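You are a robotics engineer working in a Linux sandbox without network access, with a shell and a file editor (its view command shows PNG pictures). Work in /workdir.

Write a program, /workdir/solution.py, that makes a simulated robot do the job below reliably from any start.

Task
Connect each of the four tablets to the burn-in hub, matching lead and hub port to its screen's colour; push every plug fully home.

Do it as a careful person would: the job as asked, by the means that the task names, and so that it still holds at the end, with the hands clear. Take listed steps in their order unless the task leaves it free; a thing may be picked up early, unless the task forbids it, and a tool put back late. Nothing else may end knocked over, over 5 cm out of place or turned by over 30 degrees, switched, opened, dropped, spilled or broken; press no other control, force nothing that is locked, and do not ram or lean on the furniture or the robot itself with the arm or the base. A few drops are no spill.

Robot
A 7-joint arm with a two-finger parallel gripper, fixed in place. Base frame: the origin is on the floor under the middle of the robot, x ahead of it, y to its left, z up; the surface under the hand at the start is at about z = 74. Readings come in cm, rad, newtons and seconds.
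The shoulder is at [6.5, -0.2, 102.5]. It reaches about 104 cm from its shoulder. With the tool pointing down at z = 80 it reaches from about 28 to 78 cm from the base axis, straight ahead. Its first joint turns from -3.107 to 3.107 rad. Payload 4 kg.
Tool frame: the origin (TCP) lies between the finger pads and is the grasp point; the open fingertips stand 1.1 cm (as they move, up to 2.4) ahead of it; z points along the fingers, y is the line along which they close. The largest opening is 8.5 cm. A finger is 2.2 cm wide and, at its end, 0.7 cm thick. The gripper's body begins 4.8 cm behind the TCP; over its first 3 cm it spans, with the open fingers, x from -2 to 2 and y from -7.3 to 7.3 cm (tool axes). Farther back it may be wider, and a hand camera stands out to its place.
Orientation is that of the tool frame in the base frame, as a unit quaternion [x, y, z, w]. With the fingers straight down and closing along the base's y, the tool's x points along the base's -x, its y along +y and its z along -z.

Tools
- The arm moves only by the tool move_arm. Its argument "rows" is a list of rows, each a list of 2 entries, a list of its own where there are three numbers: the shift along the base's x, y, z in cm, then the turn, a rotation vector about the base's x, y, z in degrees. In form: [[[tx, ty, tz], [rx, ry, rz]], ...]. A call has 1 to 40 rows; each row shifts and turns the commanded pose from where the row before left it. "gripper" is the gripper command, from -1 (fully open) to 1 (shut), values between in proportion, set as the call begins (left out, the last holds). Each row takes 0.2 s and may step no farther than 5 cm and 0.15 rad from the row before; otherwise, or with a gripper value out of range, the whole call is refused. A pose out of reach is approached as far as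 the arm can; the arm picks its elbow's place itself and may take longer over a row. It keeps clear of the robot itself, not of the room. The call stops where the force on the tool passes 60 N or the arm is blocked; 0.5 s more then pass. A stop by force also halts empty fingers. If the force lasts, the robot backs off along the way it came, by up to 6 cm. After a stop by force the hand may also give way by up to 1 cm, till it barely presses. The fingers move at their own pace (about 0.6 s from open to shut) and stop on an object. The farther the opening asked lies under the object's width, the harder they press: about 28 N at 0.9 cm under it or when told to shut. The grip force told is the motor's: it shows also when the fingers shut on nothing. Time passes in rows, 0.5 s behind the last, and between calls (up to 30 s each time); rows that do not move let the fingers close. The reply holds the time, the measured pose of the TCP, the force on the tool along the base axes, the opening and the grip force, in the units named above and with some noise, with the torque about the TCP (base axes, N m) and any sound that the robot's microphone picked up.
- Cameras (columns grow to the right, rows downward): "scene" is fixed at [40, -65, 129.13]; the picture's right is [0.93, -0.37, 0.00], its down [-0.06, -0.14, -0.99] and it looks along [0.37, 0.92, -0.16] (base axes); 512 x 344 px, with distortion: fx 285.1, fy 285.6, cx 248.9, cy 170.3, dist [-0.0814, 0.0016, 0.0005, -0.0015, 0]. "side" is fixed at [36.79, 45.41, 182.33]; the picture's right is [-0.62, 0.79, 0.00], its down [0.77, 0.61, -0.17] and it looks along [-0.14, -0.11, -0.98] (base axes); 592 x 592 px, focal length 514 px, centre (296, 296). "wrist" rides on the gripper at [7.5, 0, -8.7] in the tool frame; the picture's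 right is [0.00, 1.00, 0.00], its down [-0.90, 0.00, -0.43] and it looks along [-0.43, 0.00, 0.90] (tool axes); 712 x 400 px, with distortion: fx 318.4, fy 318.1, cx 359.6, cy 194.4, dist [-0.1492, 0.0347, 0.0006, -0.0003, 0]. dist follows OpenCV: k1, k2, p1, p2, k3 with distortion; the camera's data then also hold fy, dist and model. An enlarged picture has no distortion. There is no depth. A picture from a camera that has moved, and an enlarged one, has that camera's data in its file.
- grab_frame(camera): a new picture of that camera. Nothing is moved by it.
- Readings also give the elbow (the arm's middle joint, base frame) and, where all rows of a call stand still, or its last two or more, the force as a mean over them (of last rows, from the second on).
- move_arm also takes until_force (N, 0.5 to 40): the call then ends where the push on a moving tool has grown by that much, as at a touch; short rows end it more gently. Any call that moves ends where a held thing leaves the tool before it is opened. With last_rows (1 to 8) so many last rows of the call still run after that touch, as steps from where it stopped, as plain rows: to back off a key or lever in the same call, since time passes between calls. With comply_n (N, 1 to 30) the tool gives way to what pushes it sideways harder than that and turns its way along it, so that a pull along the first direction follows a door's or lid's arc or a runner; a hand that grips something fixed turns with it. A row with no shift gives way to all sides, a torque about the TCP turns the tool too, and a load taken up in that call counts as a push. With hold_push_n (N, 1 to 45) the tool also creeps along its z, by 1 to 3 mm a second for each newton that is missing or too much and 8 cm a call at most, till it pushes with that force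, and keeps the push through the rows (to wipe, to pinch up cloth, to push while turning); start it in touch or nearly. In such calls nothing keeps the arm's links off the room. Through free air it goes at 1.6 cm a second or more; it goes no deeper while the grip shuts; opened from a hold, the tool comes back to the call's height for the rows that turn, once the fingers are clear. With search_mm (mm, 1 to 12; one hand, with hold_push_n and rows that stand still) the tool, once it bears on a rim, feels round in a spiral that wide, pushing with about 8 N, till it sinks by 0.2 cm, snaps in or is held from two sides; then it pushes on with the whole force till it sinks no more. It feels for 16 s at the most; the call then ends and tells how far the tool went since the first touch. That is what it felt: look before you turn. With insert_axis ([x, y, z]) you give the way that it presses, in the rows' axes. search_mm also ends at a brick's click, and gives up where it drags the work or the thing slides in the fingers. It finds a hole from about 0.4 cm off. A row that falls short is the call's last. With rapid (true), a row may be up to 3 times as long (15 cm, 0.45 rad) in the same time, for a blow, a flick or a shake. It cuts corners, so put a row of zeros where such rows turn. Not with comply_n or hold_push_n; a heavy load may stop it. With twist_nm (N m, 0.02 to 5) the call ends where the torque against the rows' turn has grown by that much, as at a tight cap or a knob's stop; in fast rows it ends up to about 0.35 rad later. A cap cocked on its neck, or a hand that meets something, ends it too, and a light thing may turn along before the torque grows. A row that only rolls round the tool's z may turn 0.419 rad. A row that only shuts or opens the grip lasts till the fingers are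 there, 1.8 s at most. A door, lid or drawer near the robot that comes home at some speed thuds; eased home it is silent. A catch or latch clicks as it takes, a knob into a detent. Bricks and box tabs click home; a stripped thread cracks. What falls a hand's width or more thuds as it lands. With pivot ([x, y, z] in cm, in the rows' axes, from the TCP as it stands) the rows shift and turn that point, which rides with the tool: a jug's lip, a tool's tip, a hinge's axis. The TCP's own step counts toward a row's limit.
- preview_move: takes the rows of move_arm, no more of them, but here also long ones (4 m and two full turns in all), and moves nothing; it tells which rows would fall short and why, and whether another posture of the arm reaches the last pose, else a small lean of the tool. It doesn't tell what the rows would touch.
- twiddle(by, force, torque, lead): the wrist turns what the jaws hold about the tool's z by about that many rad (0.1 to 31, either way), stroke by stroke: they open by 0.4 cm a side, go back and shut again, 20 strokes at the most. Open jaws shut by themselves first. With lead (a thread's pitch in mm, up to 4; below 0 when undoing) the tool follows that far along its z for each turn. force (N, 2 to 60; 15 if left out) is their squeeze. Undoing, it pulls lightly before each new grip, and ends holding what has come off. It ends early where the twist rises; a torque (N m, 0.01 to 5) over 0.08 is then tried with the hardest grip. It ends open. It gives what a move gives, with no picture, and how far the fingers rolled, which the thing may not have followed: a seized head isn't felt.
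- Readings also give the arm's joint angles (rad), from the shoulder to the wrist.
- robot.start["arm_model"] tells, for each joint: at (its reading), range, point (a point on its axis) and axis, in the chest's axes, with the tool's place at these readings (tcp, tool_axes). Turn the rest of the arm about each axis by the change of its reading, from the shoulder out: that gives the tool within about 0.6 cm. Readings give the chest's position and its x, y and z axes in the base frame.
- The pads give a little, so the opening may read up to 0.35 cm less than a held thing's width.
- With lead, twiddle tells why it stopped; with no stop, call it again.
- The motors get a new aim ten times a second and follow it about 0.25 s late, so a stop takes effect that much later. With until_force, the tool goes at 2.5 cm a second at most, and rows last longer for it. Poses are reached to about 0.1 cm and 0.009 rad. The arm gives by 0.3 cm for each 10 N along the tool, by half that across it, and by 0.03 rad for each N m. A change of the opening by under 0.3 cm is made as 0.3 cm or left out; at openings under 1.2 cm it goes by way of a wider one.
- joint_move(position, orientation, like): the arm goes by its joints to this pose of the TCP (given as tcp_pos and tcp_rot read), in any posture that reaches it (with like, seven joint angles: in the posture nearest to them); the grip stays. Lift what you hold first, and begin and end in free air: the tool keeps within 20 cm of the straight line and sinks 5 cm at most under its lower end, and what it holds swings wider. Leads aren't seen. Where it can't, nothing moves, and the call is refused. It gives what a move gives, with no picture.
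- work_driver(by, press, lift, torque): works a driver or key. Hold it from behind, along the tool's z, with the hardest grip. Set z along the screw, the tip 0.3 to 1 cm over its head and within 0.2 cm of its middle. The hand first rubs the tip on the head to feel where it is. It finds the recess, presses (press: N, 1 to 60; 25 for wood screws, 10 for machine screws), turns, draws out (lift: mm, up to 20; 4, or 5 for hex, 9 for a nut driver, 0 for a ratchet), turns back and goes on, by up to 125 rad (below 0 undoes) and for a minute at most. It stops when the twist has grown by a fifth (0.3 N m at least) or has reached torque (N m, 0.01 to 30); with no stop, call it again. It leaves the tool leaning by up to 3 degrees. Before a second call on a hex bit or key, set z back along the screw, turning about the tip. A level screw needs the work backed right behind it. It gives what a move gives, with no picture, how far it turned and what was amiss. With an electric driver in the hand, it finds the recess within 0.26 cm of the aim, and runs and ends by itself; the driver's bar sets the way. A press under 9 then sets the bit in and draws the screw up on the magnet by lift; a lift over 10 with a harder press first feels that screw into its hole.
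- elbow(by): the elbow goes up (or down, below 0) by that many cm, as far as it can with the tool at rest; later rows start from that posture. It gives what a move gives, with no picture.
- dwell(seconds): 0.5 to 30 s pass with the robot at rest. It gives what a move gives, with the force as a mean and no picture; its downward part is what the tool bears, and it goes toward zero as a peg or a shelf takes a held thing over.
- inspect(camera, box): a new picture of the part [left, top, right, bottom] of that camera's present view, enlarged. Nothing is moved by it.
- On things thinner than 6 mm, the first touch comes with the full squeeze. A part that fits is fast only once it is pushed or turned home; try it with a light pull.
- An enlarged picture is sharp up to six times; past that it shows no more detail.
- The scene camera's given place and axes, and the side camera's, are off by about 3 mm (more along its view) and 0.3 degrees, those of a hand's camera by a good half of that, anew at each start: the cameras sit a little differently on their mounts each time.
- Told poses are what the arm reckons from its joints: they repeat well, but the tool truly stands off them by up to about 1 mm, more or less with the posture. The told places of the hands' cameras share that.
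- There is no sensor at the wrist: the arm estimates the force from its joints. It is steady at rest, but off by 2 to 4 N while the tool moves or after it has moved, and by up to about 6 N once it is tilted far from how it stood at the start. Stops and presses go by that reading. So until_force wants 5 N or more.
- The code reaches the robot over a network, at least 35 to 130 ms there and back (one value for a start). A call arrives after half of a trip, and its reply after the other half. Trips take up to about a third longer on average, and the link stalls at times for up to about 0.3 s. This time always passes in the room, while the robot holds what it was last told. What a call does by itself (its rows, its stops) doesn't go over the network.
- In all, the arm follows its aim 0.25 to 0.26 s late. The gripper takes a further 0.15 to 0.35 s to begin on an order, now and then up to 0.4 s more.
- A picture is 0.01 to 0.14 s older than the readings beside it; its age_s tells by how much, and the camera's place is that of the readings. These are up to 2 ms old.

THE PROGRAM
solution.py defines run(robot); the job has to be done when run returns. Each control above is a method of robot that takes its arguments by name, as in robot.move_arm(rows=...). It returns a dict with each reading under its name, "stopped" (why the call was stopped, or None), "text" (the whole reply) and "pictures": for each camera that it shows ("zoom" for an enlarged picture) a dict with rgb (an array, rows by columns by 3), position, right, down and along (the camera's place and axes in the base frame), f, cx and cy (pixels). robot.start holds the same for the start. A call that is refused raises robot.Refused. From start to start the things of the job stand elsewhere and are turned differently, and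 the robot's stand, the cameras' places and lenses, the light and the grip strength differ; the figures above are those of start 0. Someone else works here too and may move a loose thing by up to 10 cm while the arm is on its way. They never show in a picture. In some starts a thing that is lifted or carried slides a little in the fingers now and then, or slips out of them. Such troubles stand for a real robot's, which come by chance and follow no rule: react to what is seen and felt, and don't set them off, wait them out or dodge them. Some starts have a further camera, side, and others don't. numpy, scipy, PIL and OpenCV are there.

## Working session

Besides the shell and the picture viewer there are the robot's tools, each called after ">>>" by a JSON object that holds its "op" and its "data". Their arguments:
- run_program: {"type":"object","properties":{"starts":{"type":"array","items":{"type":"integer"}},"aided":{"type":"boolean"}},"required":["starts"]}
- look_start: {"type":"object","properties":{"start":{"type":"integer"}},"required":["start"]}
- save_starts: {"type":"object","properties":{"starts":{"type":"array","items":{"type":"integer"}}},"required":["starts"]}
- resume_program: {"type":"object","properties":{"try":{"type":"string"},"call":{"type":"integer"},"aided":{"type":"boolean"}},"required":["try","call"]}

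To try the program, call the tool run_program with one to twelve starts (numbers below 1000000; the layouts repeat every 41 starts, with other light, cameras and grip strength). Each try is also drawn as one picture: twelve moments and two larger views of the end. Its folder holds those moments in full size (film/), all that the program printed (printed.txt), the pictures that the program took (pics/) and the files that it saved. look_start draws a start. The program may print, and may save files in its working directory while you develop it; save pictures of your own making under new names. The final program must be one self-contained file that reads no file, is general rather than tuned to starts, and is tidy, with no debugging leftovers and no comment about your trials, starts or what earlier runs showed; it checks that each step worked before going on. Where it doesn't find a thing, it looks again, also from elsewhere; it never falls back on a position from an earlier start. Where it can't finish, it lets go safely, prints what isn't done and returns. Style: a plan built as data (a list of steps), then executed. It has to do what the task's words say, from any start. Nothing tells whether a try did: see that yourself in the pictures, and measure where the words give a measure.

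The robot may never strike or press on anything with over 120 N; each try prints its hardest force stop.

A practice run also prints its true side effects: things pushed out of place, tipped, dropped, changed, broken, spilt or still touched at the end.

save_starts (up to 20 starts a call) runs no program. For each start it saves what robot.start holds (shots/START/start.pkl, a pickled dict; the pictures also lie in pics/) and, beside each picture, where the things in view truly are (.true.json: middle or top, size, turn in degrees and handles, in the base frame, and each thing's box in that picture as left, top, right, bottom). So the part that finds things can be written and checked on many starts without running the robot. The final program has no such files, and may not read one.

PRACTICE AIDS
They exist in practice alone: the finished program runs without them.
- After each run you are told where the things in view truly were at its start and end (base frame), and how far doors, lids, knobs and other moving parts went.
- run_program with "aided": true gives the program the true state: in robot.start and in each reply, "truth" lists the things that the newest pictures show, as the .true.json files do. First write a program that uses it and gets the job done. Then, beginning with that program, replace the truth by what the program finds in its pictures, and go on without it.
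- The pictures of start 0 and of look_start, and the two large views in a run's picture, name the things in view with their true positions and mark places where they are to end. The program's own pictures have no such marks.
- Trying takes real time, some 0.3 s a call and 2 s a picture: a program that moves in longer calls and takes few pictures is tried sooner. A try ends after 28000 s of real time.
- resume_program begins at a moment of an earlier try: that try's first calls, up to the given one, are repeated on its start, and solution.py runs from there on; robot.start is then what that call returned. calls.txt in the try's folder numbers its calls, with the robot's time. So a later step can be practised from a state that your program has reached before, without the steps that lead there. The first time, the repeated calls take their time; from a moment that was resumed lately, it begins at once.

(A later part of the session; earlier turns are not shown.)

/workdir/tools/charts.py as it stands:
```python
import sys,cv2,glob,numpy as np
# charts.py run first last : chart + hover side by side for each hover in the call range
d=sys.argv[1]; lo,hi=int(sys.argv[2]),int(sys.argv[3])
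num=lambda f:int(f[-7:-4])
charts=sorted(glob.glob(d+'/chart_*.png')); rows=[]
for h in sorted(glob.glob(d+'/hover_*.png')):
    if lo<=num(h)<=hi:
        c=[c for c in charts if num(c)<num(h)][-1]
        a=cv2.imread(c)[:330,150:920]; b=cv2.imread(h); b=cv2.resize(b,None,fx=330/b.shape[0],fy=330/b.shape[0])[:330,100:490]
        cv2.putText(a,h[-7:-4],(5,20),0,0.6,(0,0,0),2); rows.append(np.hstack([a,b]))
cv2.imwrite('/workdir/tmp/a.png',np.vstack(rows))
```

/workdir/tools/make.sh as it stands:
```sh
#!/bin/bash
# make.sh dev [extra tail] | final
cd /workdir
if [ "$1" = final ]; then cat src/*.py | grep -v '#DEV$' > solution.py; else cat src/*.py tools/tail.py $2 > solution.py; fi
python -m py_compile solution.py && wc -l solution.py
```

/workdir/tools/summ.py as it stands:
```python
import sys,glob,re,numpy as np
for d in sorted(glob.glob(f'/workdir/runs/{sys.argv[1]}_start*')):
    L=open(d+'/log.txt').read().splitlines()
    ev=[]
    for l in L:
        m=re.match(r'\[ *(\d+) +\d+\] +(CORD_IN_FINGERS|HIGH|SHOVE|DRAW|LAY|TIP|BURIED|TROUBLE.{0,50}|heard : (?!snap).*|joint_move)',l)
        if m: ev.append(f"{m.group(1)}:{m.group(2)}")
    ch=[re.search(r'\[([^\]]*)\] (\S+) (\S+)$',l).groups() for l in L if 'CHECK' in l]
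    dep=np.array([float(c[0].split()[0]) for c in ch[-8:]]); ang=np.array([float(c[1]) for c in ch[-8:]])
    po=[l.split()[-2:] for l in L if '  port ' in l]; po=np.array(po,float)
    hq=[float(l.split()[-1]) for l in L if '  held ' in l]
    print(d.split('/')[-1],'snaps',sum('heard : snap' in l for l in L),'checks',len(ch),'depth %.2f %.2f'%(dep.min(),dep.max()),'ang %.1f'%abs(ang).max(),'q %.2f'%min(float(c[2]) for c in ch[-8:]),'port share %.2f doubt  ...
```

>>> {"op": "run_program", "data": {"starts": [453,465,459,462,484,490,452,481,480,458,454,455]}}

```text
start 453: the program ran to its end; ended at 505 s after 452 calls; force stops 0; side effects: none; picture: runs/040_start453/film.png
truly, at the start (base frame, cm): red lead middle [34.2, 6.8, 74.2]; wide red plug middle [49.8, 4.9, 74.4], turned -68.0 degrees; small red plug middle [43.7, 19.3, 74.4], turned -67.0 degrees; green lead middle [32.9, 34.3, 74.2]; wide green plug middle [45.7, 25.1, 74.4], turned -96.0 degrees; small green plug middle [47.3, 40.6, 74.4], turned -96.0 degrees; blue lead middle [35.2, -15.8, 74.3]; wide blue plug middle [50.4, -11.5, 74.4], turned -104.0 degrees; small blue plug middle [46.7, -26.6, 74.4], turned -104.0 degrees; yellow lead middle [34.0, -3.3, 74.4]; wide yellow plug middle [49.0, 0.2, 74.5], turned -104.0 degrees; small yellow plug middle [45.2, -14.5, 74.4], turned -106.0 degrees; burn-in hub middle [62.5, 3.0, 77.1], turned -90.0 degrees; blue screen tablet middle [68.3, -14.5, 77.1], turned -90.0 degrees; green screen tablet middle [68.3, 20.5, 77.1], turned -90.0 degrees
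truly, at the end (base frame, cm): red lead middle [43.5, 21.5, 75.2]; wide red plug middle [55.7, 8.4, 77.1], turned -90.0 degrees; small red plug middle [55.7, 36.5, 77.1], turned -89.0 degrees; green lead middle [43.5, 14.7, 75.5]; wide green plug middle [55.7, 1.2, 77.1], turned -91.0 degrees; small green plug middle [55.7, 20.5, 77.1], turned -90.0 degrees; blue lead middle [42.4, -3.6, 75.2]; wide blue plug middle [55.7, 4.8, 77.1], turned -90.0 degrees; small blue plug middle [55.7, -14.5, 77.1], turned -90.0 degrees; yellow lead middle [43.4, -16.1, 75.2]; wide yellow plug middle [55.7, -2.4, 77.1], turned -90.0 degrees; small yellow plug middle [55.7, -30.5, 77.1], turned -90.0 degrees; burn-in hub middle [62.5, 3.0, 77.1], turned -90.0 degrees
All eight plugs are home.

start 465: the program ran to its end; ended at 416 s after 392 calls; force stops 0; side effects: none; picture: runs/040_start465/film.png
truly, at the start (base frame, cm): red lead middle [26.0, 36.9, 74.3]; wide red plug middle [40.5, 42.9, 74.4], turned -38.0 degrees; small red plug middle [28.2, 52.5, 74.4], turned -38.0 degrees; green lead middle [3.8, 52.5, 74.2]; wide green plug middle [19.5, 53.4, 74.4], turned -57.0 degrees; small green plug middle [11.0, 66.4, 74.4], turned -57.0 degrees; blue lead middle [49.4, 16.4, 74.2]; wide blue plug middle [57.8, 29.7, 74.4], turned -62.0 degrees; small blue plug middle [65.1, 16.0, 74.4], turned -62.0 degrees; yellow lead middle [33.3, 35.0, 74.2]; wide yellow plug middle [37.2, 50.3, 74.4], turned -44.0 degrees; small yellow plug middle [48.4, 39.4, 74.4], turned -44.0 degrees
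truly, at the end (base frame, cm): red lead middle [18.5, 57.0, 75.4]; wide red plug middle [36.9, 56.0, 77.1], turned -45.0 degrees; small red plug middle [17.1, 75.8, 77.1], turned -45.0 degrees; green lead middle [24.8, 49.5, 75.2]; wide green plug middle [42.0, 50.9, 77.1], turned -45.0 degrees; small green plug middle [28.4, 64.5, 77.1], turned -45.0 degrees; blue lead middle [39.6, 35.7, 75.5]; wide blue plug middle [39.5, 53.4, 77.1], turned -44.0 degrees; small blue plug middle [53.2, 39.8, 77.1], turned -45.0 degrees; yellow lead middle [45.1, 30.7, 75.2]; wide yellow plug middle [44.6, 48.3, 77.1], turned -45.0 degrees; small yellow plug middle [64.5, 28.5, 77.1], turned -46.0 degrees; burn-in hub middle [45.6, 57.0, 77.1], turned -45.0 degrees
All eight plugs are home.

start 459: the program ran to its end; ended at 541 s after 468 calls; force stops 0; side effects: none; picture: runs/040_start459/film.png
truly, at the start (base frame, cm): red lead middle [32.9, 16.8, 74.3]; wide red plug middle [49.1, 15.3, 74.4], turned -55.0 degrees; small red plug middle [40.2, 28.1, 74.4], turned -55.0 degrees; green lead middle [27.9, 39.5, 74.1]; wide green plug middle [43.4, 37.0, 74.4], turned -69.0 degrees; small green plug middle [37.9, 51.6, 74.4], turned -69.0 degrees; blue lead middle [27.5, -11.5, 74.1]; wide blue plug middle [36.9, 1.0, 74.4], turned -67.0 degrees; small blue plug middle [43.1, -13.3, 74.4], turned -67.0 degrees; yellow lead middle [29.7, 20.0, 74.2]; wide yellow plug middle [45.5, 21.0, 74.4], turned -116.0 degrees; small yellow plug middle [38.6, 7.0, 74.4], turned -116.0 degrees
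truly, at the end (base frame, cm): red lead middle [44.6, 30.8, 75.3]; wide red plug middle [55.7, 18.4, 77.1], turned -90.0 degrees; small red plug middle [55.7, 46.5, 77.1], turned -89.0 degrees; green lead middle [43.0, 24.1, 75.3]; wide green plug middle [55.7, 11.2, 77.1], turned -91.0 degrees; small green plug middle [55.7, 30.5, 77.1], turned -90.0 degrees; blue lead middle [42.4, 5.3, 75.1]; wide blue plug middle [55.7, 14.8, 77.1], turned -90.0 degrees; small blue plug middle [55.7, -4.5, 77.1], turned -90.0 degrees; yellow lead middle [43.4, -6.2, 75.3]; wide yellow plug middle [55.7, 7.6, 77.1], turned -89.0 degrees; small yellow plug middle [55.7, -20.5, 77.1], turned -91.0 degrees; burn-in hub middle [62.5, 13.0, 77.1], turned -90.0 degrees
A try to connect the small red plug failed: the plug has slid in the fingers.
All eight plugs are home.

start 462: the program ran to its end; ended at 564 s after 463 calls; force stops 0; side effects: none; picture: runs/040_start462/film.png
truly, at the start (base frame, cm): red lead middle [22.3, 38.2, 74.3]; wide red plug middle [35.9, 44.5, 74.4], turned -35.0 degrees; small red plug middle [24.0, 54.3, 74.4], turned -34.0 degrees; green lead middle [8.3, 54.2, 74.2]; wide green plug middle [23.3, 59.1, 74.4], turned -42.0 degrees; small green plug middle [11.7, 69.5, 74.4], turned -42.0 degrees; blue lead middle [37.8, 23.6, 74.2]; wide blue plug middle [49.3, 34.4, 74.4], turned -77.0 degrees; small blue plug middle [52.9, 19.2, 74.4], turned -77.0 degrees; yellow lead middle [32.8, 26.3, 74.4]; wide yellow plug middle [40.0, 39.8, 74.4], turned -57.0 degrees; small yellow plug middle [48.8, 27.2, 74.4], turned -61.0 degrees; burn-in hub middle [49.1, 53.4, 77.1], turned -45.0 degrees; green screen tablet middle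 [40.9, 69.9, 77.1], turned -45.0 degrees
truly, at the end (base frame, cm): red lead middle [22.5, 53.2, 75.2]; wide red plug middle [40.5, 52.4, 77.1], turned -45.0 degrees; small red plug middle [20.7, 72.3, 77.1], turned -45.0 degrees; green lead middle [27.8, 47.4, 75.5]; wide green plug middle [45.6, 47.3, 77.1], turned -45.0 degrees; small green plug middle [31.9, 61.0, 77.1], turned -45.0 degrees; blue lead middle [40.2, 33.9, 75.1]; wide blue plug middle [43.0, 49.9, 77.1], turned -45.0 degrees; small blue plug middle [56.7, 36.2, 77.1], turned -45.0 degrees; yellow lead middle [50.0, 25.7, 75.3]; wide yellow plug middle [48.2, 44.7, 77.1], turned -45.0 degrees; small yellow plug middle [68.1, 24.9, 77.1], turned -45.0 degrees; burn-in hub middle [49.2, 53.4, 77.1], turned -45.0 degrees
A try to connect the wide yellow plug failed: the arm fell short of its aim (stopped in row 13: the force on the tool changed by as much as was asked; the commanded pose now lies on the row's line, as far along as the tool got).
All eight plugs are home.

start 484: the program ran to its end; ended at 505 s after 448 calls; force stops 0; side effects: none; picture: runs/040_start484/film.png
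truly, at the start (base frame, cm): red lead middle [36.6, 5.5, 74.2]; wide red plug middle [50.8, -1.2, 74.4], turned -83.0 degrees; small red plug middle [49.6, 14.4, 74.4], turned -83.0 degrees; green lead middle [25.0, 18.4, 73.8]; wide green plug middle [37.2, 8.6, 74.5], turned -97.0 degrees; small green plug middle [39.7, 23.9, 74.4], turned -99.0 degrees; blue lead middle [29.8, -26.6, 74.2]; wide blue plug middle [41.6, -16.2, 74.4], turned -79.0 degrees; small blue plug middle [44.7, -31.5, 74.4], turned -79.0 degrees; yellow lead middle [35.5, -7.9, 74.3]; wide yellow plug middle [46.3, 3.2, 74.4], turned -77.0 degrees; small yellow plug middle [51.0, -11.7, 74.4], turned -75.0 degrees; blue screen tablet middle [68.3, -19.5, 77.1], turned -90.0 degrees; burn-in hub middle [62.5, -2.0, 77.1], turned -90.0 degrees
truly, at the end (base frame, cm): red lead middle [43.4, 17.2, 75.2]; wide red plug middle [55.7, 3.4, 77.1], turned -90.0 degrees; small red plug middle [55.7, 31.5, 77.1], turned -90.0 degrees; green lead middle [42.4, 5.0, 75.3]; wide green plug middle [55.7, -3.8, 77.1], turned -90.0 degrees; small green plug middle [55.7, 15.5, 77.1], turned -90.0 degrees; blue lead middle [43.3, -13.6, 75.3]; wide blue plug middle [55.7, -0.2, 77.1], turned -89.0 degrees; small blue plug middle [55.7, -19.5, 77.1], turned -90.0 degrees; yellow lead middle [44.1, -19.1, 75.2]; wide yellow plug middle [55.7, -7.4, 77.1], turned -90.0 degrees; small yellow plug middle [55.7, -35.5, 77.1], turned -90.0 degrees; burn-in hub middle [62.5, -2.0, 77.1], turned -90.0 degrees
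All eight plugs are home.

start 490: the program ran to its end; ended at 471 s after 413 calls; force stops 0; side effects: none; picture: runs/040_start490/film.png
truly, at the start (base frame, cm): red lead middle [25.5, 28.8, 74.3]; wide red plug middle [40.8, 25.0, 74.5], turned -72.0 degrees; small red plug middle [36.5, 40.2, 74.4], turned -73.0 degrees; green lead middle [1.8, 47.5, 74.2]; wide green plug middle [17.1, 51.0, 74.4], turned -47.0 degrees; small green plug middle [6.6, 62.5, 74.4], turned -47.0 degrees; blue lead middle [56.0, -2.7, 74.2]; wide blue plug middle [53.8, 12.8, 74.4], turned -22.0 degrees; small blue plug middle [68.3, 7.1, 74.4], turned -22.0 degrees; yellow lead middle [39.7, 14.7, 74.2]; wide yellow plug middle [39.5, 30.5, 74.4], turned -29.0 degrees; small yellow plug middle [53.2, 22.9, 74.4], turned -29.0 degrees
truly, at the end (base frame, cm): red lead middle [22.6, 46.0, 75.1]; wide red plug middle [40.5, 45.3, 77.1], turned -45.0 degrees; small red plug middle [20.6, 65.2, 77.1], turned -45.0 degrees; green lead middle [27.6, 40.7, 75.4]; wide green plug middle [45.6, 40.2, 77.1], turned -46.0 degrees; small green plug middle [31.9, 53.9, 77.1], turned -45.0 degrees; blue lead middle [43.2, 25.0, 75.4]; wide blue plug middle [43.1, 42.8, 77.1], turned -45.0 degrees; small blue plug middle [56.7, 29.2, 77.1], turned -45.0 degrees; yellow lead middle [48.6, 20.1, 75.2]; wide yellow plug middle [48.2, 37.7, 77.1], turned -45.0 degrees; small yellow plug middle [68.0, 17.9, 77.1], turned -45.0 degrees; burn-in hub middle [49.2, 46.4, 77.1], turned -45.0 degrees
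All eight plugs are home.

start 452: the program ran to its end; ended at 460 s after 414 calls; force stops 0; side effects: none; picture: runs/040_start452/film.png
truly, at the start (base frame, cm): red lead middle [39.5, 27.8, 74.2]; wide red plug middle [55.0, 30.4, 74.4], turned -51.0 degrees; small red plug middle [45.1, 42.5, 74.4], turned -51.0 degrees; green lead middle [25.7, 46.3, 74.2]; wide green plug middle [41.3, 48.3, 74.4], turned -53.0 degrees; small green plug middle [31.9, 60.7, 74.4], turned -53.0 degrees; blue lead middle [63.2, 3.7, 74.2]; wide blue plug middle [64.3, 19.4, 74.4], turned -34.0 degrees; small blue plug middle [77.2, 10.7, 74.4], turned -34.0 degrees; yellow lead middle [42.8, 21.2, 74.3]; wide yellow plug middle [46.3, 36.4, 74.4], turned -41.0 degrees; small yellow plug middle [58.0, 26.0, 74.4], turned -41.0 degrees
truly, at the end (base frame, cm): red lead middle [34.0, 49.1, 75.4]; wide red plug middle [51.1, 48.9, 77.1], turned -45.0 degrees; small red plug middle [31.2, 68.8, 77.1], turned -45.0 degrees; green lead middle [37.9, 44.6, 75.3]; wide green plug middle [56.2, 43.8, 77.1], turned -45.0 degrees; small green plug middle [42.6, 57.4, 77.1], turned -45.0 degrees; blue lead middle [53.9, 28.5, 75.5]; wide blue plug middle [53.7, 46.3, 77.1], turned -45.0 degrees; small blue plug middle [67.3, 32.7, 77.1], turned -45.0 degrees; yellow lead middle [59.2, 23.5, 75.2]; wide yellow plug middle [58.8, 41.2, 77.1], turned -45.0 degrees; small yellow plug middle [78.6, 21.4, 77.1], turned -46.0 degrees; burn-in hub middle [59.8, 49.9, 77.1], turned -45.0 degrees
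All eight plugs are home.

start 481: the program ran to its end; ended at 437 s after 386 calls; force stops 0; side effects: none; picture: runs/040_start481/film.png
truly, at the start (base frame, cm): red lead middle [30.0, 40.7, 74.3]; wide red plug middle [43.0, 49.6, 74.4], turned -26.0 degrees; small red plug middle [29.0, 56.4, 74.4], turned -26.0 degrees; green lead middle [10.5, 56.7, 74.2]; wide green plug middle [26.1, 58.7, 74.4], turned -53.0 degrees; small green plug middle [16.7, 71.2, 74.4], turned -53.0 degrees; blue lead middle [39.9, 15.3, 73.5]; wide blue plug middle [49.9, 27.3, 74.4], turned -70.0 degrees; small blue plug middle [55.3, 12.7, 74.4], turned -69.0 degrees; yellow lead middle [30.5, 31.7, 74.2]; wide yellow plug middle [35.6, 46.6, 74.4], turned -48.0 degrees; small yellow plug middle [45.9, 34.9, 74.4], turned -48.0 degrees
truly, at the end (base frame, cm): red lead middle [36.4, 52.8, 75.8]; wide red plug middle [47.6, 52.4, 77.1], turned -45.0 degrees; small red plug middle [27.8, 72.2, 77.1], turned -43.0 degrees; green lead middle [36.5, 44.6, 75.3]; wide green plug middle [52.7, 47.3, 77.1], turned -46.0 degrees; small green plug middle [39.0, 61.0, 77.1], turned -45.0 degrees; blue lead middle [49.3, 32.2, 75.2]; wide blue plug middle [50.1, 49.8, 77.1], turned -44.0 degrees; small blue plug middle [63.8, 36.2, 77.1], turned -45.0 degrees; yellow lead middle [55.2, 31.3, 75.4]; wide yellow plug middle [55.2, 44.8, 77.1], turned -46.0 degrees; small yellow plug middle [75.1, 24.9, 77.1], turned -46.0 degrees; burn-in hub middle [56.2, 53.4, 77.1], turned -45.0 degrees
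All eight plugs are home.

start 480: the program ran to its end; ended at 506 s after 416 calls; force stops 0; side effects: none; picture: runs/040_start480/film.png
truly, at the start (base frame, cm): red lead middle [29.0, 6.6, 74.2]; wide red plug middle [42.5, -1.5, 74.4], turned -91.0 degrees; small red plug middle [42.8, 14.1, 74.4], turned -91.0 degrees; green lead middle [32.0, 34.4, 74.2]; wide green plug middle [41.5, 21.8, 74.4], turned -114.0 degrees; small green plug middle [47.7, 36.1, 74.4], turned -113.0 degrees; blue lead middle [25.7, -14.2, 73.9]; wide blue plug middle [39.5, -6.6, 74.4], turned -91.0 degrees; small blue plug middle [39.2, -22.2, 74.4], turned -91.0 degrees; yellow lead middle [33.7, 15.4, 74.3]; wide yellow plug middle [49.5, 16.3, 74.4], turned -117.0 degrees; small yellow plug middle [42.4, 2.3, 74.4], turned -117.0 degrees; blue screen tablet middle [68.3, -9.5, 77.1], turned -90.0 degrees; burn-in hub middle [62.5, 8.0, 77.1], turned -90.0 degrees; yellow screen tablet middle [68.3, -25.5, 77.1], turned -90.0 degrees
truly, at the end (base frame, cm): red lead middle [44.3, 24.8, 75.2]; wide red plug middle [55.7, 13.4, 77.1], turned -90.0 degrees; small red plug middle [55.7, 41.5, 77.1], turned -89.0 degrees; green lead middle [43.5, 18.3, 75.3]; wide green plug middle [55.7, 6.2, 77.1], turned -91.0 degrees; small green plug middle [55.7, 25.5, 77.1], turned -90.0 degrees; blue lead middle [42.3, 0.5, 75.4]; wide blue plug middle [55.7, 9.8, 77.1], turned -90.0 degrees; small blue plug middle [55.7, -9.5, 77.1], turned -90.0 degrees; yellow lead middle [43.4, -11.1, 75.2]; wide yellow plug middle [55.7, 2.6, 77.1], turned -90.0 degrees; small yellow plug middle [55.7, -25.5, 77.1], turned -90.0 degrees; burn-in hub middle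 [62.6, 8.0, 77.1], turned -90.0 degrees
All eight plugs are home.

start 458: the program ran to its end; ended at 614 s after 510 calls; force stops 0; side effects: none; picture: runs/040_start458/film.png
truly, at the start (base frame, cm): red lead middle [27.7, 30.5, 74.3]; wide red plug middle [40.1, 40.9, 74.4], turned -24.0 degrees; small red plug middle [25.2, 45.6, 74.4], turned -19.0 degrees; green lead middle [-1.0, 68.1, 74.2]; wide green plug middle [14.7, 66.5, 74.4], turned -66.0 degrees; small green plug middle [8.4, 80.8, 74.4], turned -66.0 degrees; blue lead middle [39.8, 11.9, 74.0]; wide blue plug middle [35.5, 27.1, 74.5], turned -14.0 degrees; small blue plug middle [50.7, 23.2, 74.4], turned -15.0 degrees; yellow lead middle [29.5, 29.9, 74.2]; wide yellow plug middle [33.2, 45.1, 74.4], turned -43.0 degrees; small yellow plug middle [44.5, 34.4, 74.4], turned -42.0 degrees
truly, at the end (base frame, cm): red lead middle [19.2, 56.4, 75.2]; wide red plug middle [36.9, 55.9, 77.1], turned -45.0 degrees; small red plug middle [17.1, 75.8, 77.1], turned -44.0 degrees; green lead middle [24.0, 51.4, 75.4]; wide green plug middle [42.0, 50.8, 77.1], turned -46.0 degrees; small green plug middle [28.4, 64.5, 77.1], turned -45.0 degrees; blue lead middle [36.1, 38.6, 75.3]; wide blue plug middle [39.5, 53.4, 77.1], turned -45.0 degrees; small blue plug middle [53.2, 39.8, 77.1], turned -45.0 degrees; yellow lead middle [45.2, 30.4, 75.2]; wide yellow plug middle [44.6, 48.3, 77.1], turned -45.0 degrees; small yellow plug middle [64.5, 28.5, 77.1], turned -46.0 degrees; burn-in hub middle [45.6, 57.0, 77.1], turned -45.0 degrees
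A try to connect the small blue plug failed: the fingers did not close on the plug alone.
All eight plugs are home.

start 454: the program ran to its end; ended at 429 s after 400 calls; force stops 0; side effects: none; picture: runs/040_start454/film.png
truly, at the start (base frame, cm): red lead middle [15.8, 44.9, 74.2]; wide red plug middle [30.4, 41.6, 74.4], turned -78.0 degrees; small red plug middle [27.1, 56.8, 74.4], turned -78.0 degrees; green lead middle [-0.3, 56.5, 74.2]; wide green plug middle [15.2, 53.8, 74.4], turned -70.0 degrees; small green plug middle [9.9, 68.5, 74.4], turned -70.0 degrees; blue lead middle [37.4, 27.0, 74.4]; wide blue plug middle [49.4, 37.3, 74.4], turned -77.0 degrees; small blue plug middle [52.2, 21.9, 74.4], turned -79.0 degrees; yellow lead middle [36.6, 27.5, 74.2]; wide yellow plug middle [43.5, 42.4, 74.4], turned -57.0 degrees; small yellow plug middle [51.5, 29.0, 74.4], turned -57.0 degrees
truly, at the end (base frame, cm): red lead middle [22.4, 53.1, 75.2]; wide red plug middle [40.5, 52.4, 77.1], turned -45.0 degrees; small red plug middle [20.6, 72.3, 77.1], turned -45.0 degrees; green lead middle [29.3, 44.7, 75.4]; wide green plug middle [45.6, 47.3, 77.1], turned -45.0 degrees; small green plug middle [31.9, 61.0, 77.1], turned -45.0 degrees; blue lead middle [40.0, 34.0, 75.2]; wide blue plug middle [43.0, 49.9, 77.1], turned -45.0 degrees; small blue plug middle [56.7, 36.2, 77.1], turned -46.0 degrees; yellow lead middle [49.4, 26.1, 75.3]; wide yellow plug middle [48.1, 44.8, 77.1], turned -45.0 degrees; small yellow plug middle [68.0, 24.9, 77.1], turned -45.0 degrees; burn-in hub middle [49.2, 53.4, 77.1], turned -45.0 degrees
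All eight plugs are home.

start 455: the program ran to its end; ended at 492 s after 441 calls; force stops 0; side effects: none; picture: runs/040_start455/film.png
truly, at the start (base frame, cm): red lead middle [32.4, 35.7, 74.3]; wide red plug middle [48.7, 36.7, 74.4], turned -60.0 degrees; small red plug middle [39.2, 49.2, 74.4], turned -56.0 degrees; green lead middle [24.2, 46.6, 74.2]; wide green plug middle [38.0, 54.3, 74.4], turned -36.0 degrees; small green plug middle [24.6, 62.3, 74.4], turned -30.0 degrees; blue lead middle [61.7, 6.9, 74.2]; wide blue plug middle [61.3, 22.6, 74.4], turned -28.0 degrees; small blue plug middle [75.0, 15.3, 74.4], turned -28.0 degrees; yellow lead middle [34.9, 34.9, 74.3]; wide yellow plug middle [45.4, 48.8, 74.4], turned -62.0 degrees; small yellow plug middle [48.7, 32.8, 74.4], turned -59.0 degrees
truly, at the end (base frame, cm): red lead middle [31.8, 52.3, 75.2]; wide red plug middle [47.5, 52.4, 77.1], turned -45.0 degrees; small red plug middle [27.7, 72.3, 77.1], turned -43.0 degrees; green lead middle [34.8, 47.4, 75.2]; wide green plug middle [52.6, 47.3, 77.1], turned -46.0 degrees; small green plug middle [39.0, 61.0, 77.1], turned -45.0 degrees; blue lead middle [50.4, 32.0, 75.5]; wide blue plug middle [50.1, 49.8, 77.1], turned -44.0 degrees; small blue plug middle [63.8, 36.2, 77.1], turned -45.0 degrees; yellow lead middle [55.7, 27.1, 75.2]; wide yellow plug middle [55.2, 44.8, 77.1], turned -44.0 degrees; small yellow plug middle [75.1, 24.9, 77.1], turned -46.0 degrees; burn-in hub middle [56.2, 53.4, 77.1], turned -45.0 degrees
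All eight plugs are home.
```

```bash
cd /workdir; python3 tools/summ.py 040 | cut -c1-330; grep -B8 -A3 "TROUBLE" runs/040_start459/log.txt | cut -c1-170; grep -B5 -A1 "TROUBLE" runs/040_start462/log.txt | cut -c1-170
```

```text
040_start452 snaps 8 checks 16 depth 0.01 0.02 ang 0.5 q 0.90 port share 0.76 doubt 0.055 held n 8 q 1.00 93:DRAW 147:HIGH 152:LAY 205:BURIED
040_start453 snaps 8 checks 16 depth -0.01 0.01 ang 0.6 q 0.94 port share 0.83 doubt 0.056 held n 8 q 1.00 53:BURIED 103:BURIED 306:DRAW 327:DRAW 344:HIGH 349:LAY
040_start454 snaps 8 checks 16 depth 0.01 0.03 ang 0.8 q 0.93 port share 0.69 doubt 0.055 held n 8 q 1.00 92:BURIED 291:DRAW
040_start455 snaps 8 checks 16 depth -0.01 0.01 ang 1.7 q 0.96 port share 0.73 doubt 0.058 held n 8 q 1.00 55:BURIED 66:BURIED 116:BURIED 167:DRAW 337:DRAW
040_start458 snaps 8 checks 16 depth -0.02 0.01 ang 1.2 q 0.88 port share 0.68 doubt 0.058 held n 8 q 1.00 55:BURIED 109:LAY 198:BURIED 210:BURIED 221:BURIED 308:HIGH 313:LAY 365:HIGH 369:TROUBLE the fingers did not close on the plug alone 383:DRAW 402:HIGH 407:LAY
040_start459 snaps 8 checks 16 depth -0.01 0.02 ang 0.8 q 0.96 port share 0.68 doubt 0.057 held n 9 q 1.00 94:BURIED 112:TROUBLE the plug has slid in the fingers 112:LAY 170:DRAW 265:HIGH 270:LAY 361:HIGH 366:LAY
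040_start462 snaps 8 checks 16 depth -0.00 0.02 ang 0.4 q 0.95 port share 0.67 doubt 0.056 held n 8 q 1.00 92:BURIED 180:DRAW 200:DRAW 209:TROUBLE the arm fell short of its aim (stopped in row 13: 224:DRAW 357:HIGH 362:LAY
040_start465 snaps 8 checks 16 depth -0.00 0.03 ang 0.6 q 0.90 port share 0.68 doubt 0.054 held n 8 q 1.00 53:BURIED 102:BURIED
040_start480 snaps 8 checks 16 depth -0.00 0.02 ang 0.7 q 0.85 port share 0.65 doubt 0.057 held n 8 q 1.00 251:HIGH 256:LAY 311:DRAW
040_start481 snaps 8 checks 16 depth -0.01 0.01 ang 2.2 q 0.87 port share 0.84 doubt 0.055 held n 8 q 1.00 168:HIGH 173:LAY
040_start484 snaps 8 checks 16 depth 0.00 0.02 ang 0.7 q 0.99 port share 0.64 doubt 0.053 held n 8 q 1.00 55:BURIED 260:HIGH 265:LAY 320:DRAW 377:DRAW
040_start490 snaps 8 checks 16 depth -0.01 0.01 ang 0.6 q 0.88 port share 0.66 doubt 0.053 held n 8 q 0.96 97:DRAW 267:HIGH 272:LAY
[ 94    93] == connect the small red plug 0
[102    96]   match red small  3.38 0.83 1.0
[104   101]   match red small  3.09 0.88 1.0
[104   101] way [] lane []
[104   101] plug [39.966 27.938 74.531] out 16.7 left 15.0 head 33 edge False pitch -0.0 direct True covered False 2.4
[107   107]   grip gap 1.25 [-0.071  0.006  0.069] [-1.2  1.7  2.1]
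[110   119]   port red small [-0.024  0.08   0.078] 0.2 1.0 0.03
[112   120]   held red small [ 0.03  -0.004 -0.148] tip [ 0.029 -0.006 -0.116] [-0.2 -2.7 -0.2] 1.0
[112   120] TROUBLE the plug has slid in the fingers
[112   120] LAY 7.6 34.0 True 0
[116   130] == connect the small red plug 1
[124   133]   match red small  3.77 0.78 0.69
[198   224] plug [30.084 49.086 74.415] out 10.5 left 10.3 head -67 edge False pitch -0.0 direct True covered True None
[200   227] DRAW 4 from [-2.877 -0.028  2.041] by [-5.217  6.134  0.25 ]
[202   233]     stopped: stopped in row 15: the force on the tool changed by as much as was asked; the commanded pose now lies on the row's line, as far along as the tool
[204   236]   pinch gap 0.28
[205   241]     stopped: stopped in row 13: the force on the tool changed by as much as was asked; the commanded pose now lies on the row's line, as far along as the tool
[209   247] TROUBLE the arm fell short of its aim (stopped in row 13: the force on the tool changed by as much as was asked; the commanded pose now lies on the row's line
[211   250] == connect the wide yellow plug 1
```

```bash
cd /workdir; python3 tools/charts.py runs/040_start462 175 225; python3 -c "
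import cv2; a=cv2.imread('tmp/a.png'); n=a.shape[0]//330; print(n); import numpy as np
r=[cv2.resize(a[i*330:(i+1)*330],None,fx=0.62,fy=0.62,interpolation=cv2.INTER_AREA) for i in range(n)]
if n%2: r.append(r[0]*0)
cv2.imwrite('tmp/a.png',np.vstack([np.hstack(r[i:i+2]) for i in range(0,len(r),2)]))"; grep -E "==|DRAW|way|CHECK" runs/040_start462/log.txt | cut -c1-110 | head -24
```

```text
3
[  0     0] == locate 0
[ 42    44] == connect the wide red plug 0
[ 53    56] way [] lane []
[ 81    88] CHECK red wide [0.006 0.048 0.094] 0.28 0.92
[ 81    88] == connect the wide yellow plug 0
[ 92    96] way ['red'] lane []
[ 92    96] BURIED the red lead is in the way
[ 92    96] == connect the wide blue plug 0
[103   105] way [] lane []
[130   140] CHECK blue wide [0.007 0.039 0.067] 0.11 0.92
[130   140] == connect the small red plug 0
[140   148] way [] lane []
[167   184] CHECK red small [0.008 0.011 0.026] 0.16 1.0
[167   184] == connect the wide yellow plug 0
[178   193] way ['blue'] lane []
[180   196] DRAW 5 from [-3.99  -0.038  1.944] by [-9.279  5.881  0.25 ]
[198   224] way [] lane []
[200   227] DRAW 4 from [-2.877 -0.028  2.041] by [-5.217  6.134  0.25 ]
[211   250] == connect the wide yellow plug 1
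[222   260] way [] lane []
[224   262] DRAW 4 from [-2.873  0.075  1.898] by [-2.82   7.498  0.25 ]
[243   293] way [] lane []
[270   330] CHECK yellow wide [ 0.014  0.013 -0.003] -0.01 0.95
[270   330] == connect the small yellow plug 0
```

View /workdir/tmp/a.png

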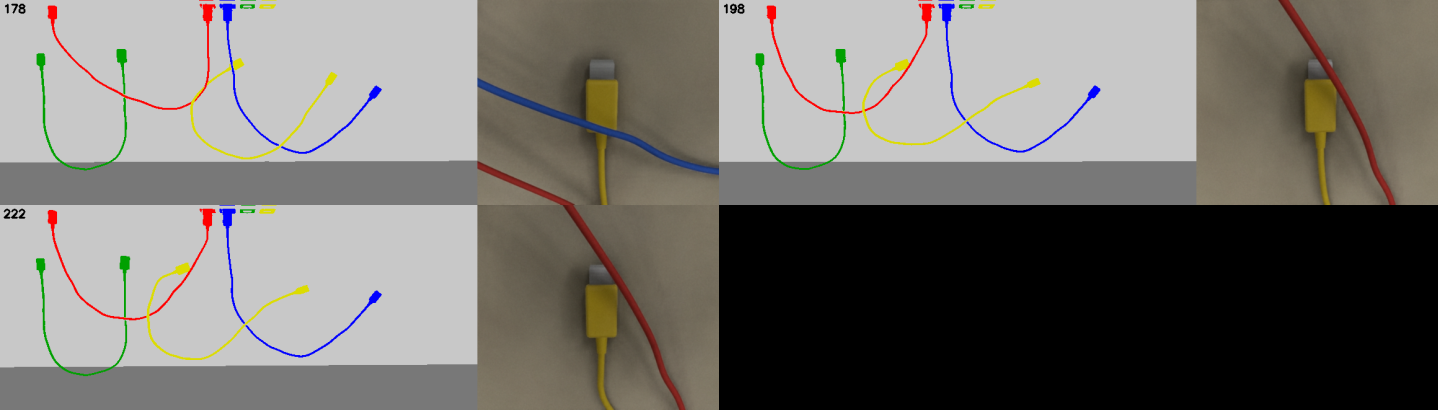

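```bash
cd /workdir; ls runs/040_start462/chart_* | head -8 | tr '\n' ' '; python3 - <<'E'
import cv2,glob,numpy as np
fs=sorted(glob.glob('/workdir/runs/040_start462/chart_*.png'))[2:6]
r=[cv2.imread(f)[:330,250:820] for f in fs]
for a,f in zip(r,fs): cv2.putText(a,f[-7:-4],(5,320),0,0.6,(0,0,0),2)
cv2.imwrite('/workdir/tmp/a.png',np.vstack([np.hstack(r[:2]),np.hstack(r[2:])]))
E
```

```text
runs/040_start462/chart_024.png runs/040_start462/chart_034.png runs/040_start462/chart_049.png runs/040_start462/chart_088.png runs/040_start462/chart_099.png runs/040_start462/chart_137.png runs/040_start462/chart_174.png runs/040_start462/chart_194.png 
```

View /workdir/tmp/a.png

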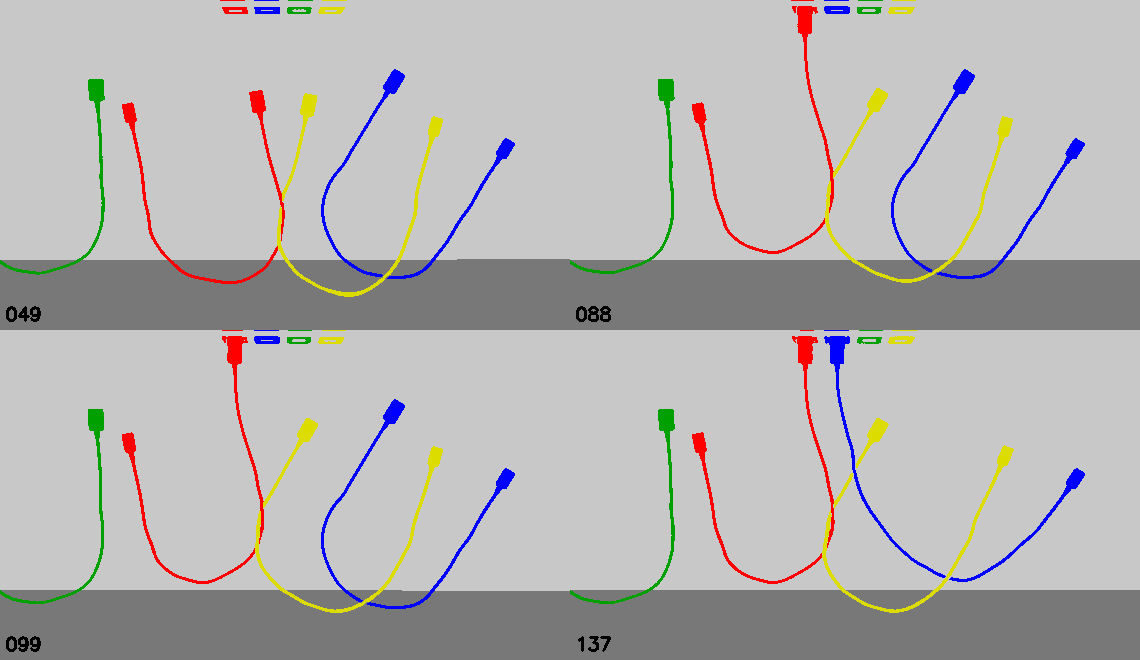

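```bash
cd /workdir; tools/make.sh final; cp solution.py tmp/final_d.py; rm -rf tmp/src_v10; cp -r src tmp/src_v10; md5sum solution.py; awk 'length>110{print FILENAME": "FNR}' solution.py; grep -nE "DEV|log\(|keep\(|open\(|pickle|truth" solution.py; python3 -m pyflakes solution.py 2>&1 | head; diff tmp/final_c.py solution.py | grep '^>' | cut -c1-130; sed -n '/^def build_plan/,/^    rack, rank/p;/^def execute/,/^    queue, f/p' solution.py
```

```text
1539 solution.py
afc30b0fb509ef92c99eac73f265ef60  solution.py
162:    logs = np.log(rgb.astype(np.float32) + 6) - np.log(backdrop + 6).astype(np.float32)
python3.13: No module named pyflakes
> class InTheWay(Trouble):
>     """Leads of these colours lie over a plug or before its port and are better moved first."""
>         super().__init__(f"the {' and '.join(colours)} lead is in the way")
> def fit_in_port(view, port):
>     """The plug in a port: straight, or else as a tug at its cord has set it askew."""
>     reaches = [1.0, 0.4, 0.15, 0.1, 0.08]
>     straight = refine_plug(view, port, [0.4, 0.1, 0.1, 0.03, 0.02, 0.01], reaches)
>     if straight.quality > 0.8:
>         return straight
>     askew = [refine_plug(view, replace(port, axes=plug_axes(port.heading + turn)),
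>                          [0.4, 0.2, 0.1, 0.12, 0.04, 0.01], reaches) for turn in (0.25, -0.25)]
>     return max([straight] + askew, key=lambda plug: plug.quality)
> 
> 
>     high = np.append(hand.tcp[:2], max(hand.tcp[2], TABLE_ABOUT + 25))
>     swing = Rotation.from_rotvec((facing - bearing(high)) * UP).as_matrix()
>     with suppress(Trouble):
>         hand.move((high, hand.axes), (SHOULDER + swing @ (high - SHOULDER), swing @ hand.axes))
> OVERHANG = 11.5             # how far from its port a cord comes down to the table
> 
> 
> def plugs_before(chart, rack, port, seated):
>     """The colours of the other loose plugs over which a cord would hang from that port."""
>     def in_lane(seed):
>         along, across, _ = (seed - port.place) @ port.axes
>         return along > -OVERHANG - 1 and abs(across) < 2.6
> 
>     return [colour for colour in COLOURS
>             if colour != port.colour and any(map(in_lane, plug_seeds(chart, rack, colour, seated)))]
> 
> 
>         return any(np.linalg.norm(other.place - plug.middle) < OVERHANG for other in self.seated)
>                     if fit_in_port(view, rack.ports[plug.key]).quality > max(plug.quality, 0.5):
>                         self.pushed.add(plug.key)
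>                         raise Trouble("the plug is not loose but hangs in its port")
>         plug = fit_in_port(view, port)
>             self.press_home(plug, port)
>         before = plugs_before(self.chart, self.rack, self.rack.ports[key], self.plugs_in_ports())
>         in_way = [colour for colour in leads_over(self.chart, plug) + before if self.loose_kinds(colour)]
>         if in_way and key not in self.put_off:
>             raise InTheWay(in_way)
>     def carry(self, *poses, tug=12):
>         """Move with something in the fingers; at a tug of so many newtons, go back and set it down."""
>             hand.move(*poses, step=1.0, until_force=tug)
>         self.carry(grip.raised(1.2), goal.raised(1.0), goal.raised(), tug=8)
>         """Take hold of a plug that stands in its port, so that it comes straight, and push it on."""
>         straight = replace(port, place=port.point((plug.place - port.place) @ port.axes[:, 0]))
>         grip = direct_grip(straight, port.place[2] - port.kind.height / 2, min(port_pitches(port), default=0))
>         opening = 2 * np.abs((plug.parts()[0] - port.place) @ port.axes[:, 1]).max() + 1.1
>         self.travel(grip.raised(4), gap=opening)
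>         self.close_on(grip, opening, plug.kind.width)
>         self.held = straight.in_tool(self.hand)
>     """Run the steps and tell whether all worked in the end. A plug waits for the leads in
>     its way, and so does the small plug that would drag it along. A step that fails is tried
>         except InTheWay as leads:
>                          if other.action == "connect" and other.key[0] in leads.colours), default=0)
def build_plan(job):
    """The plugs nearest the hub go first, before cords come to hang over them; but a wide plug
    goes ahead of its small one where that would drag it along. At the end all are checked."""
    rack, rank = job.rack, {}
def execute(job, plan):
    """Run the steps and tell whether all worked in the end. A plug waits for the leads in
    its way, and so does the small plug that would drag it along. A step that fails is tried
    again, in turn at once and after the other plugs, and then all plugs are checked anew."""
    queue, failures = list(plan), Counter()
```

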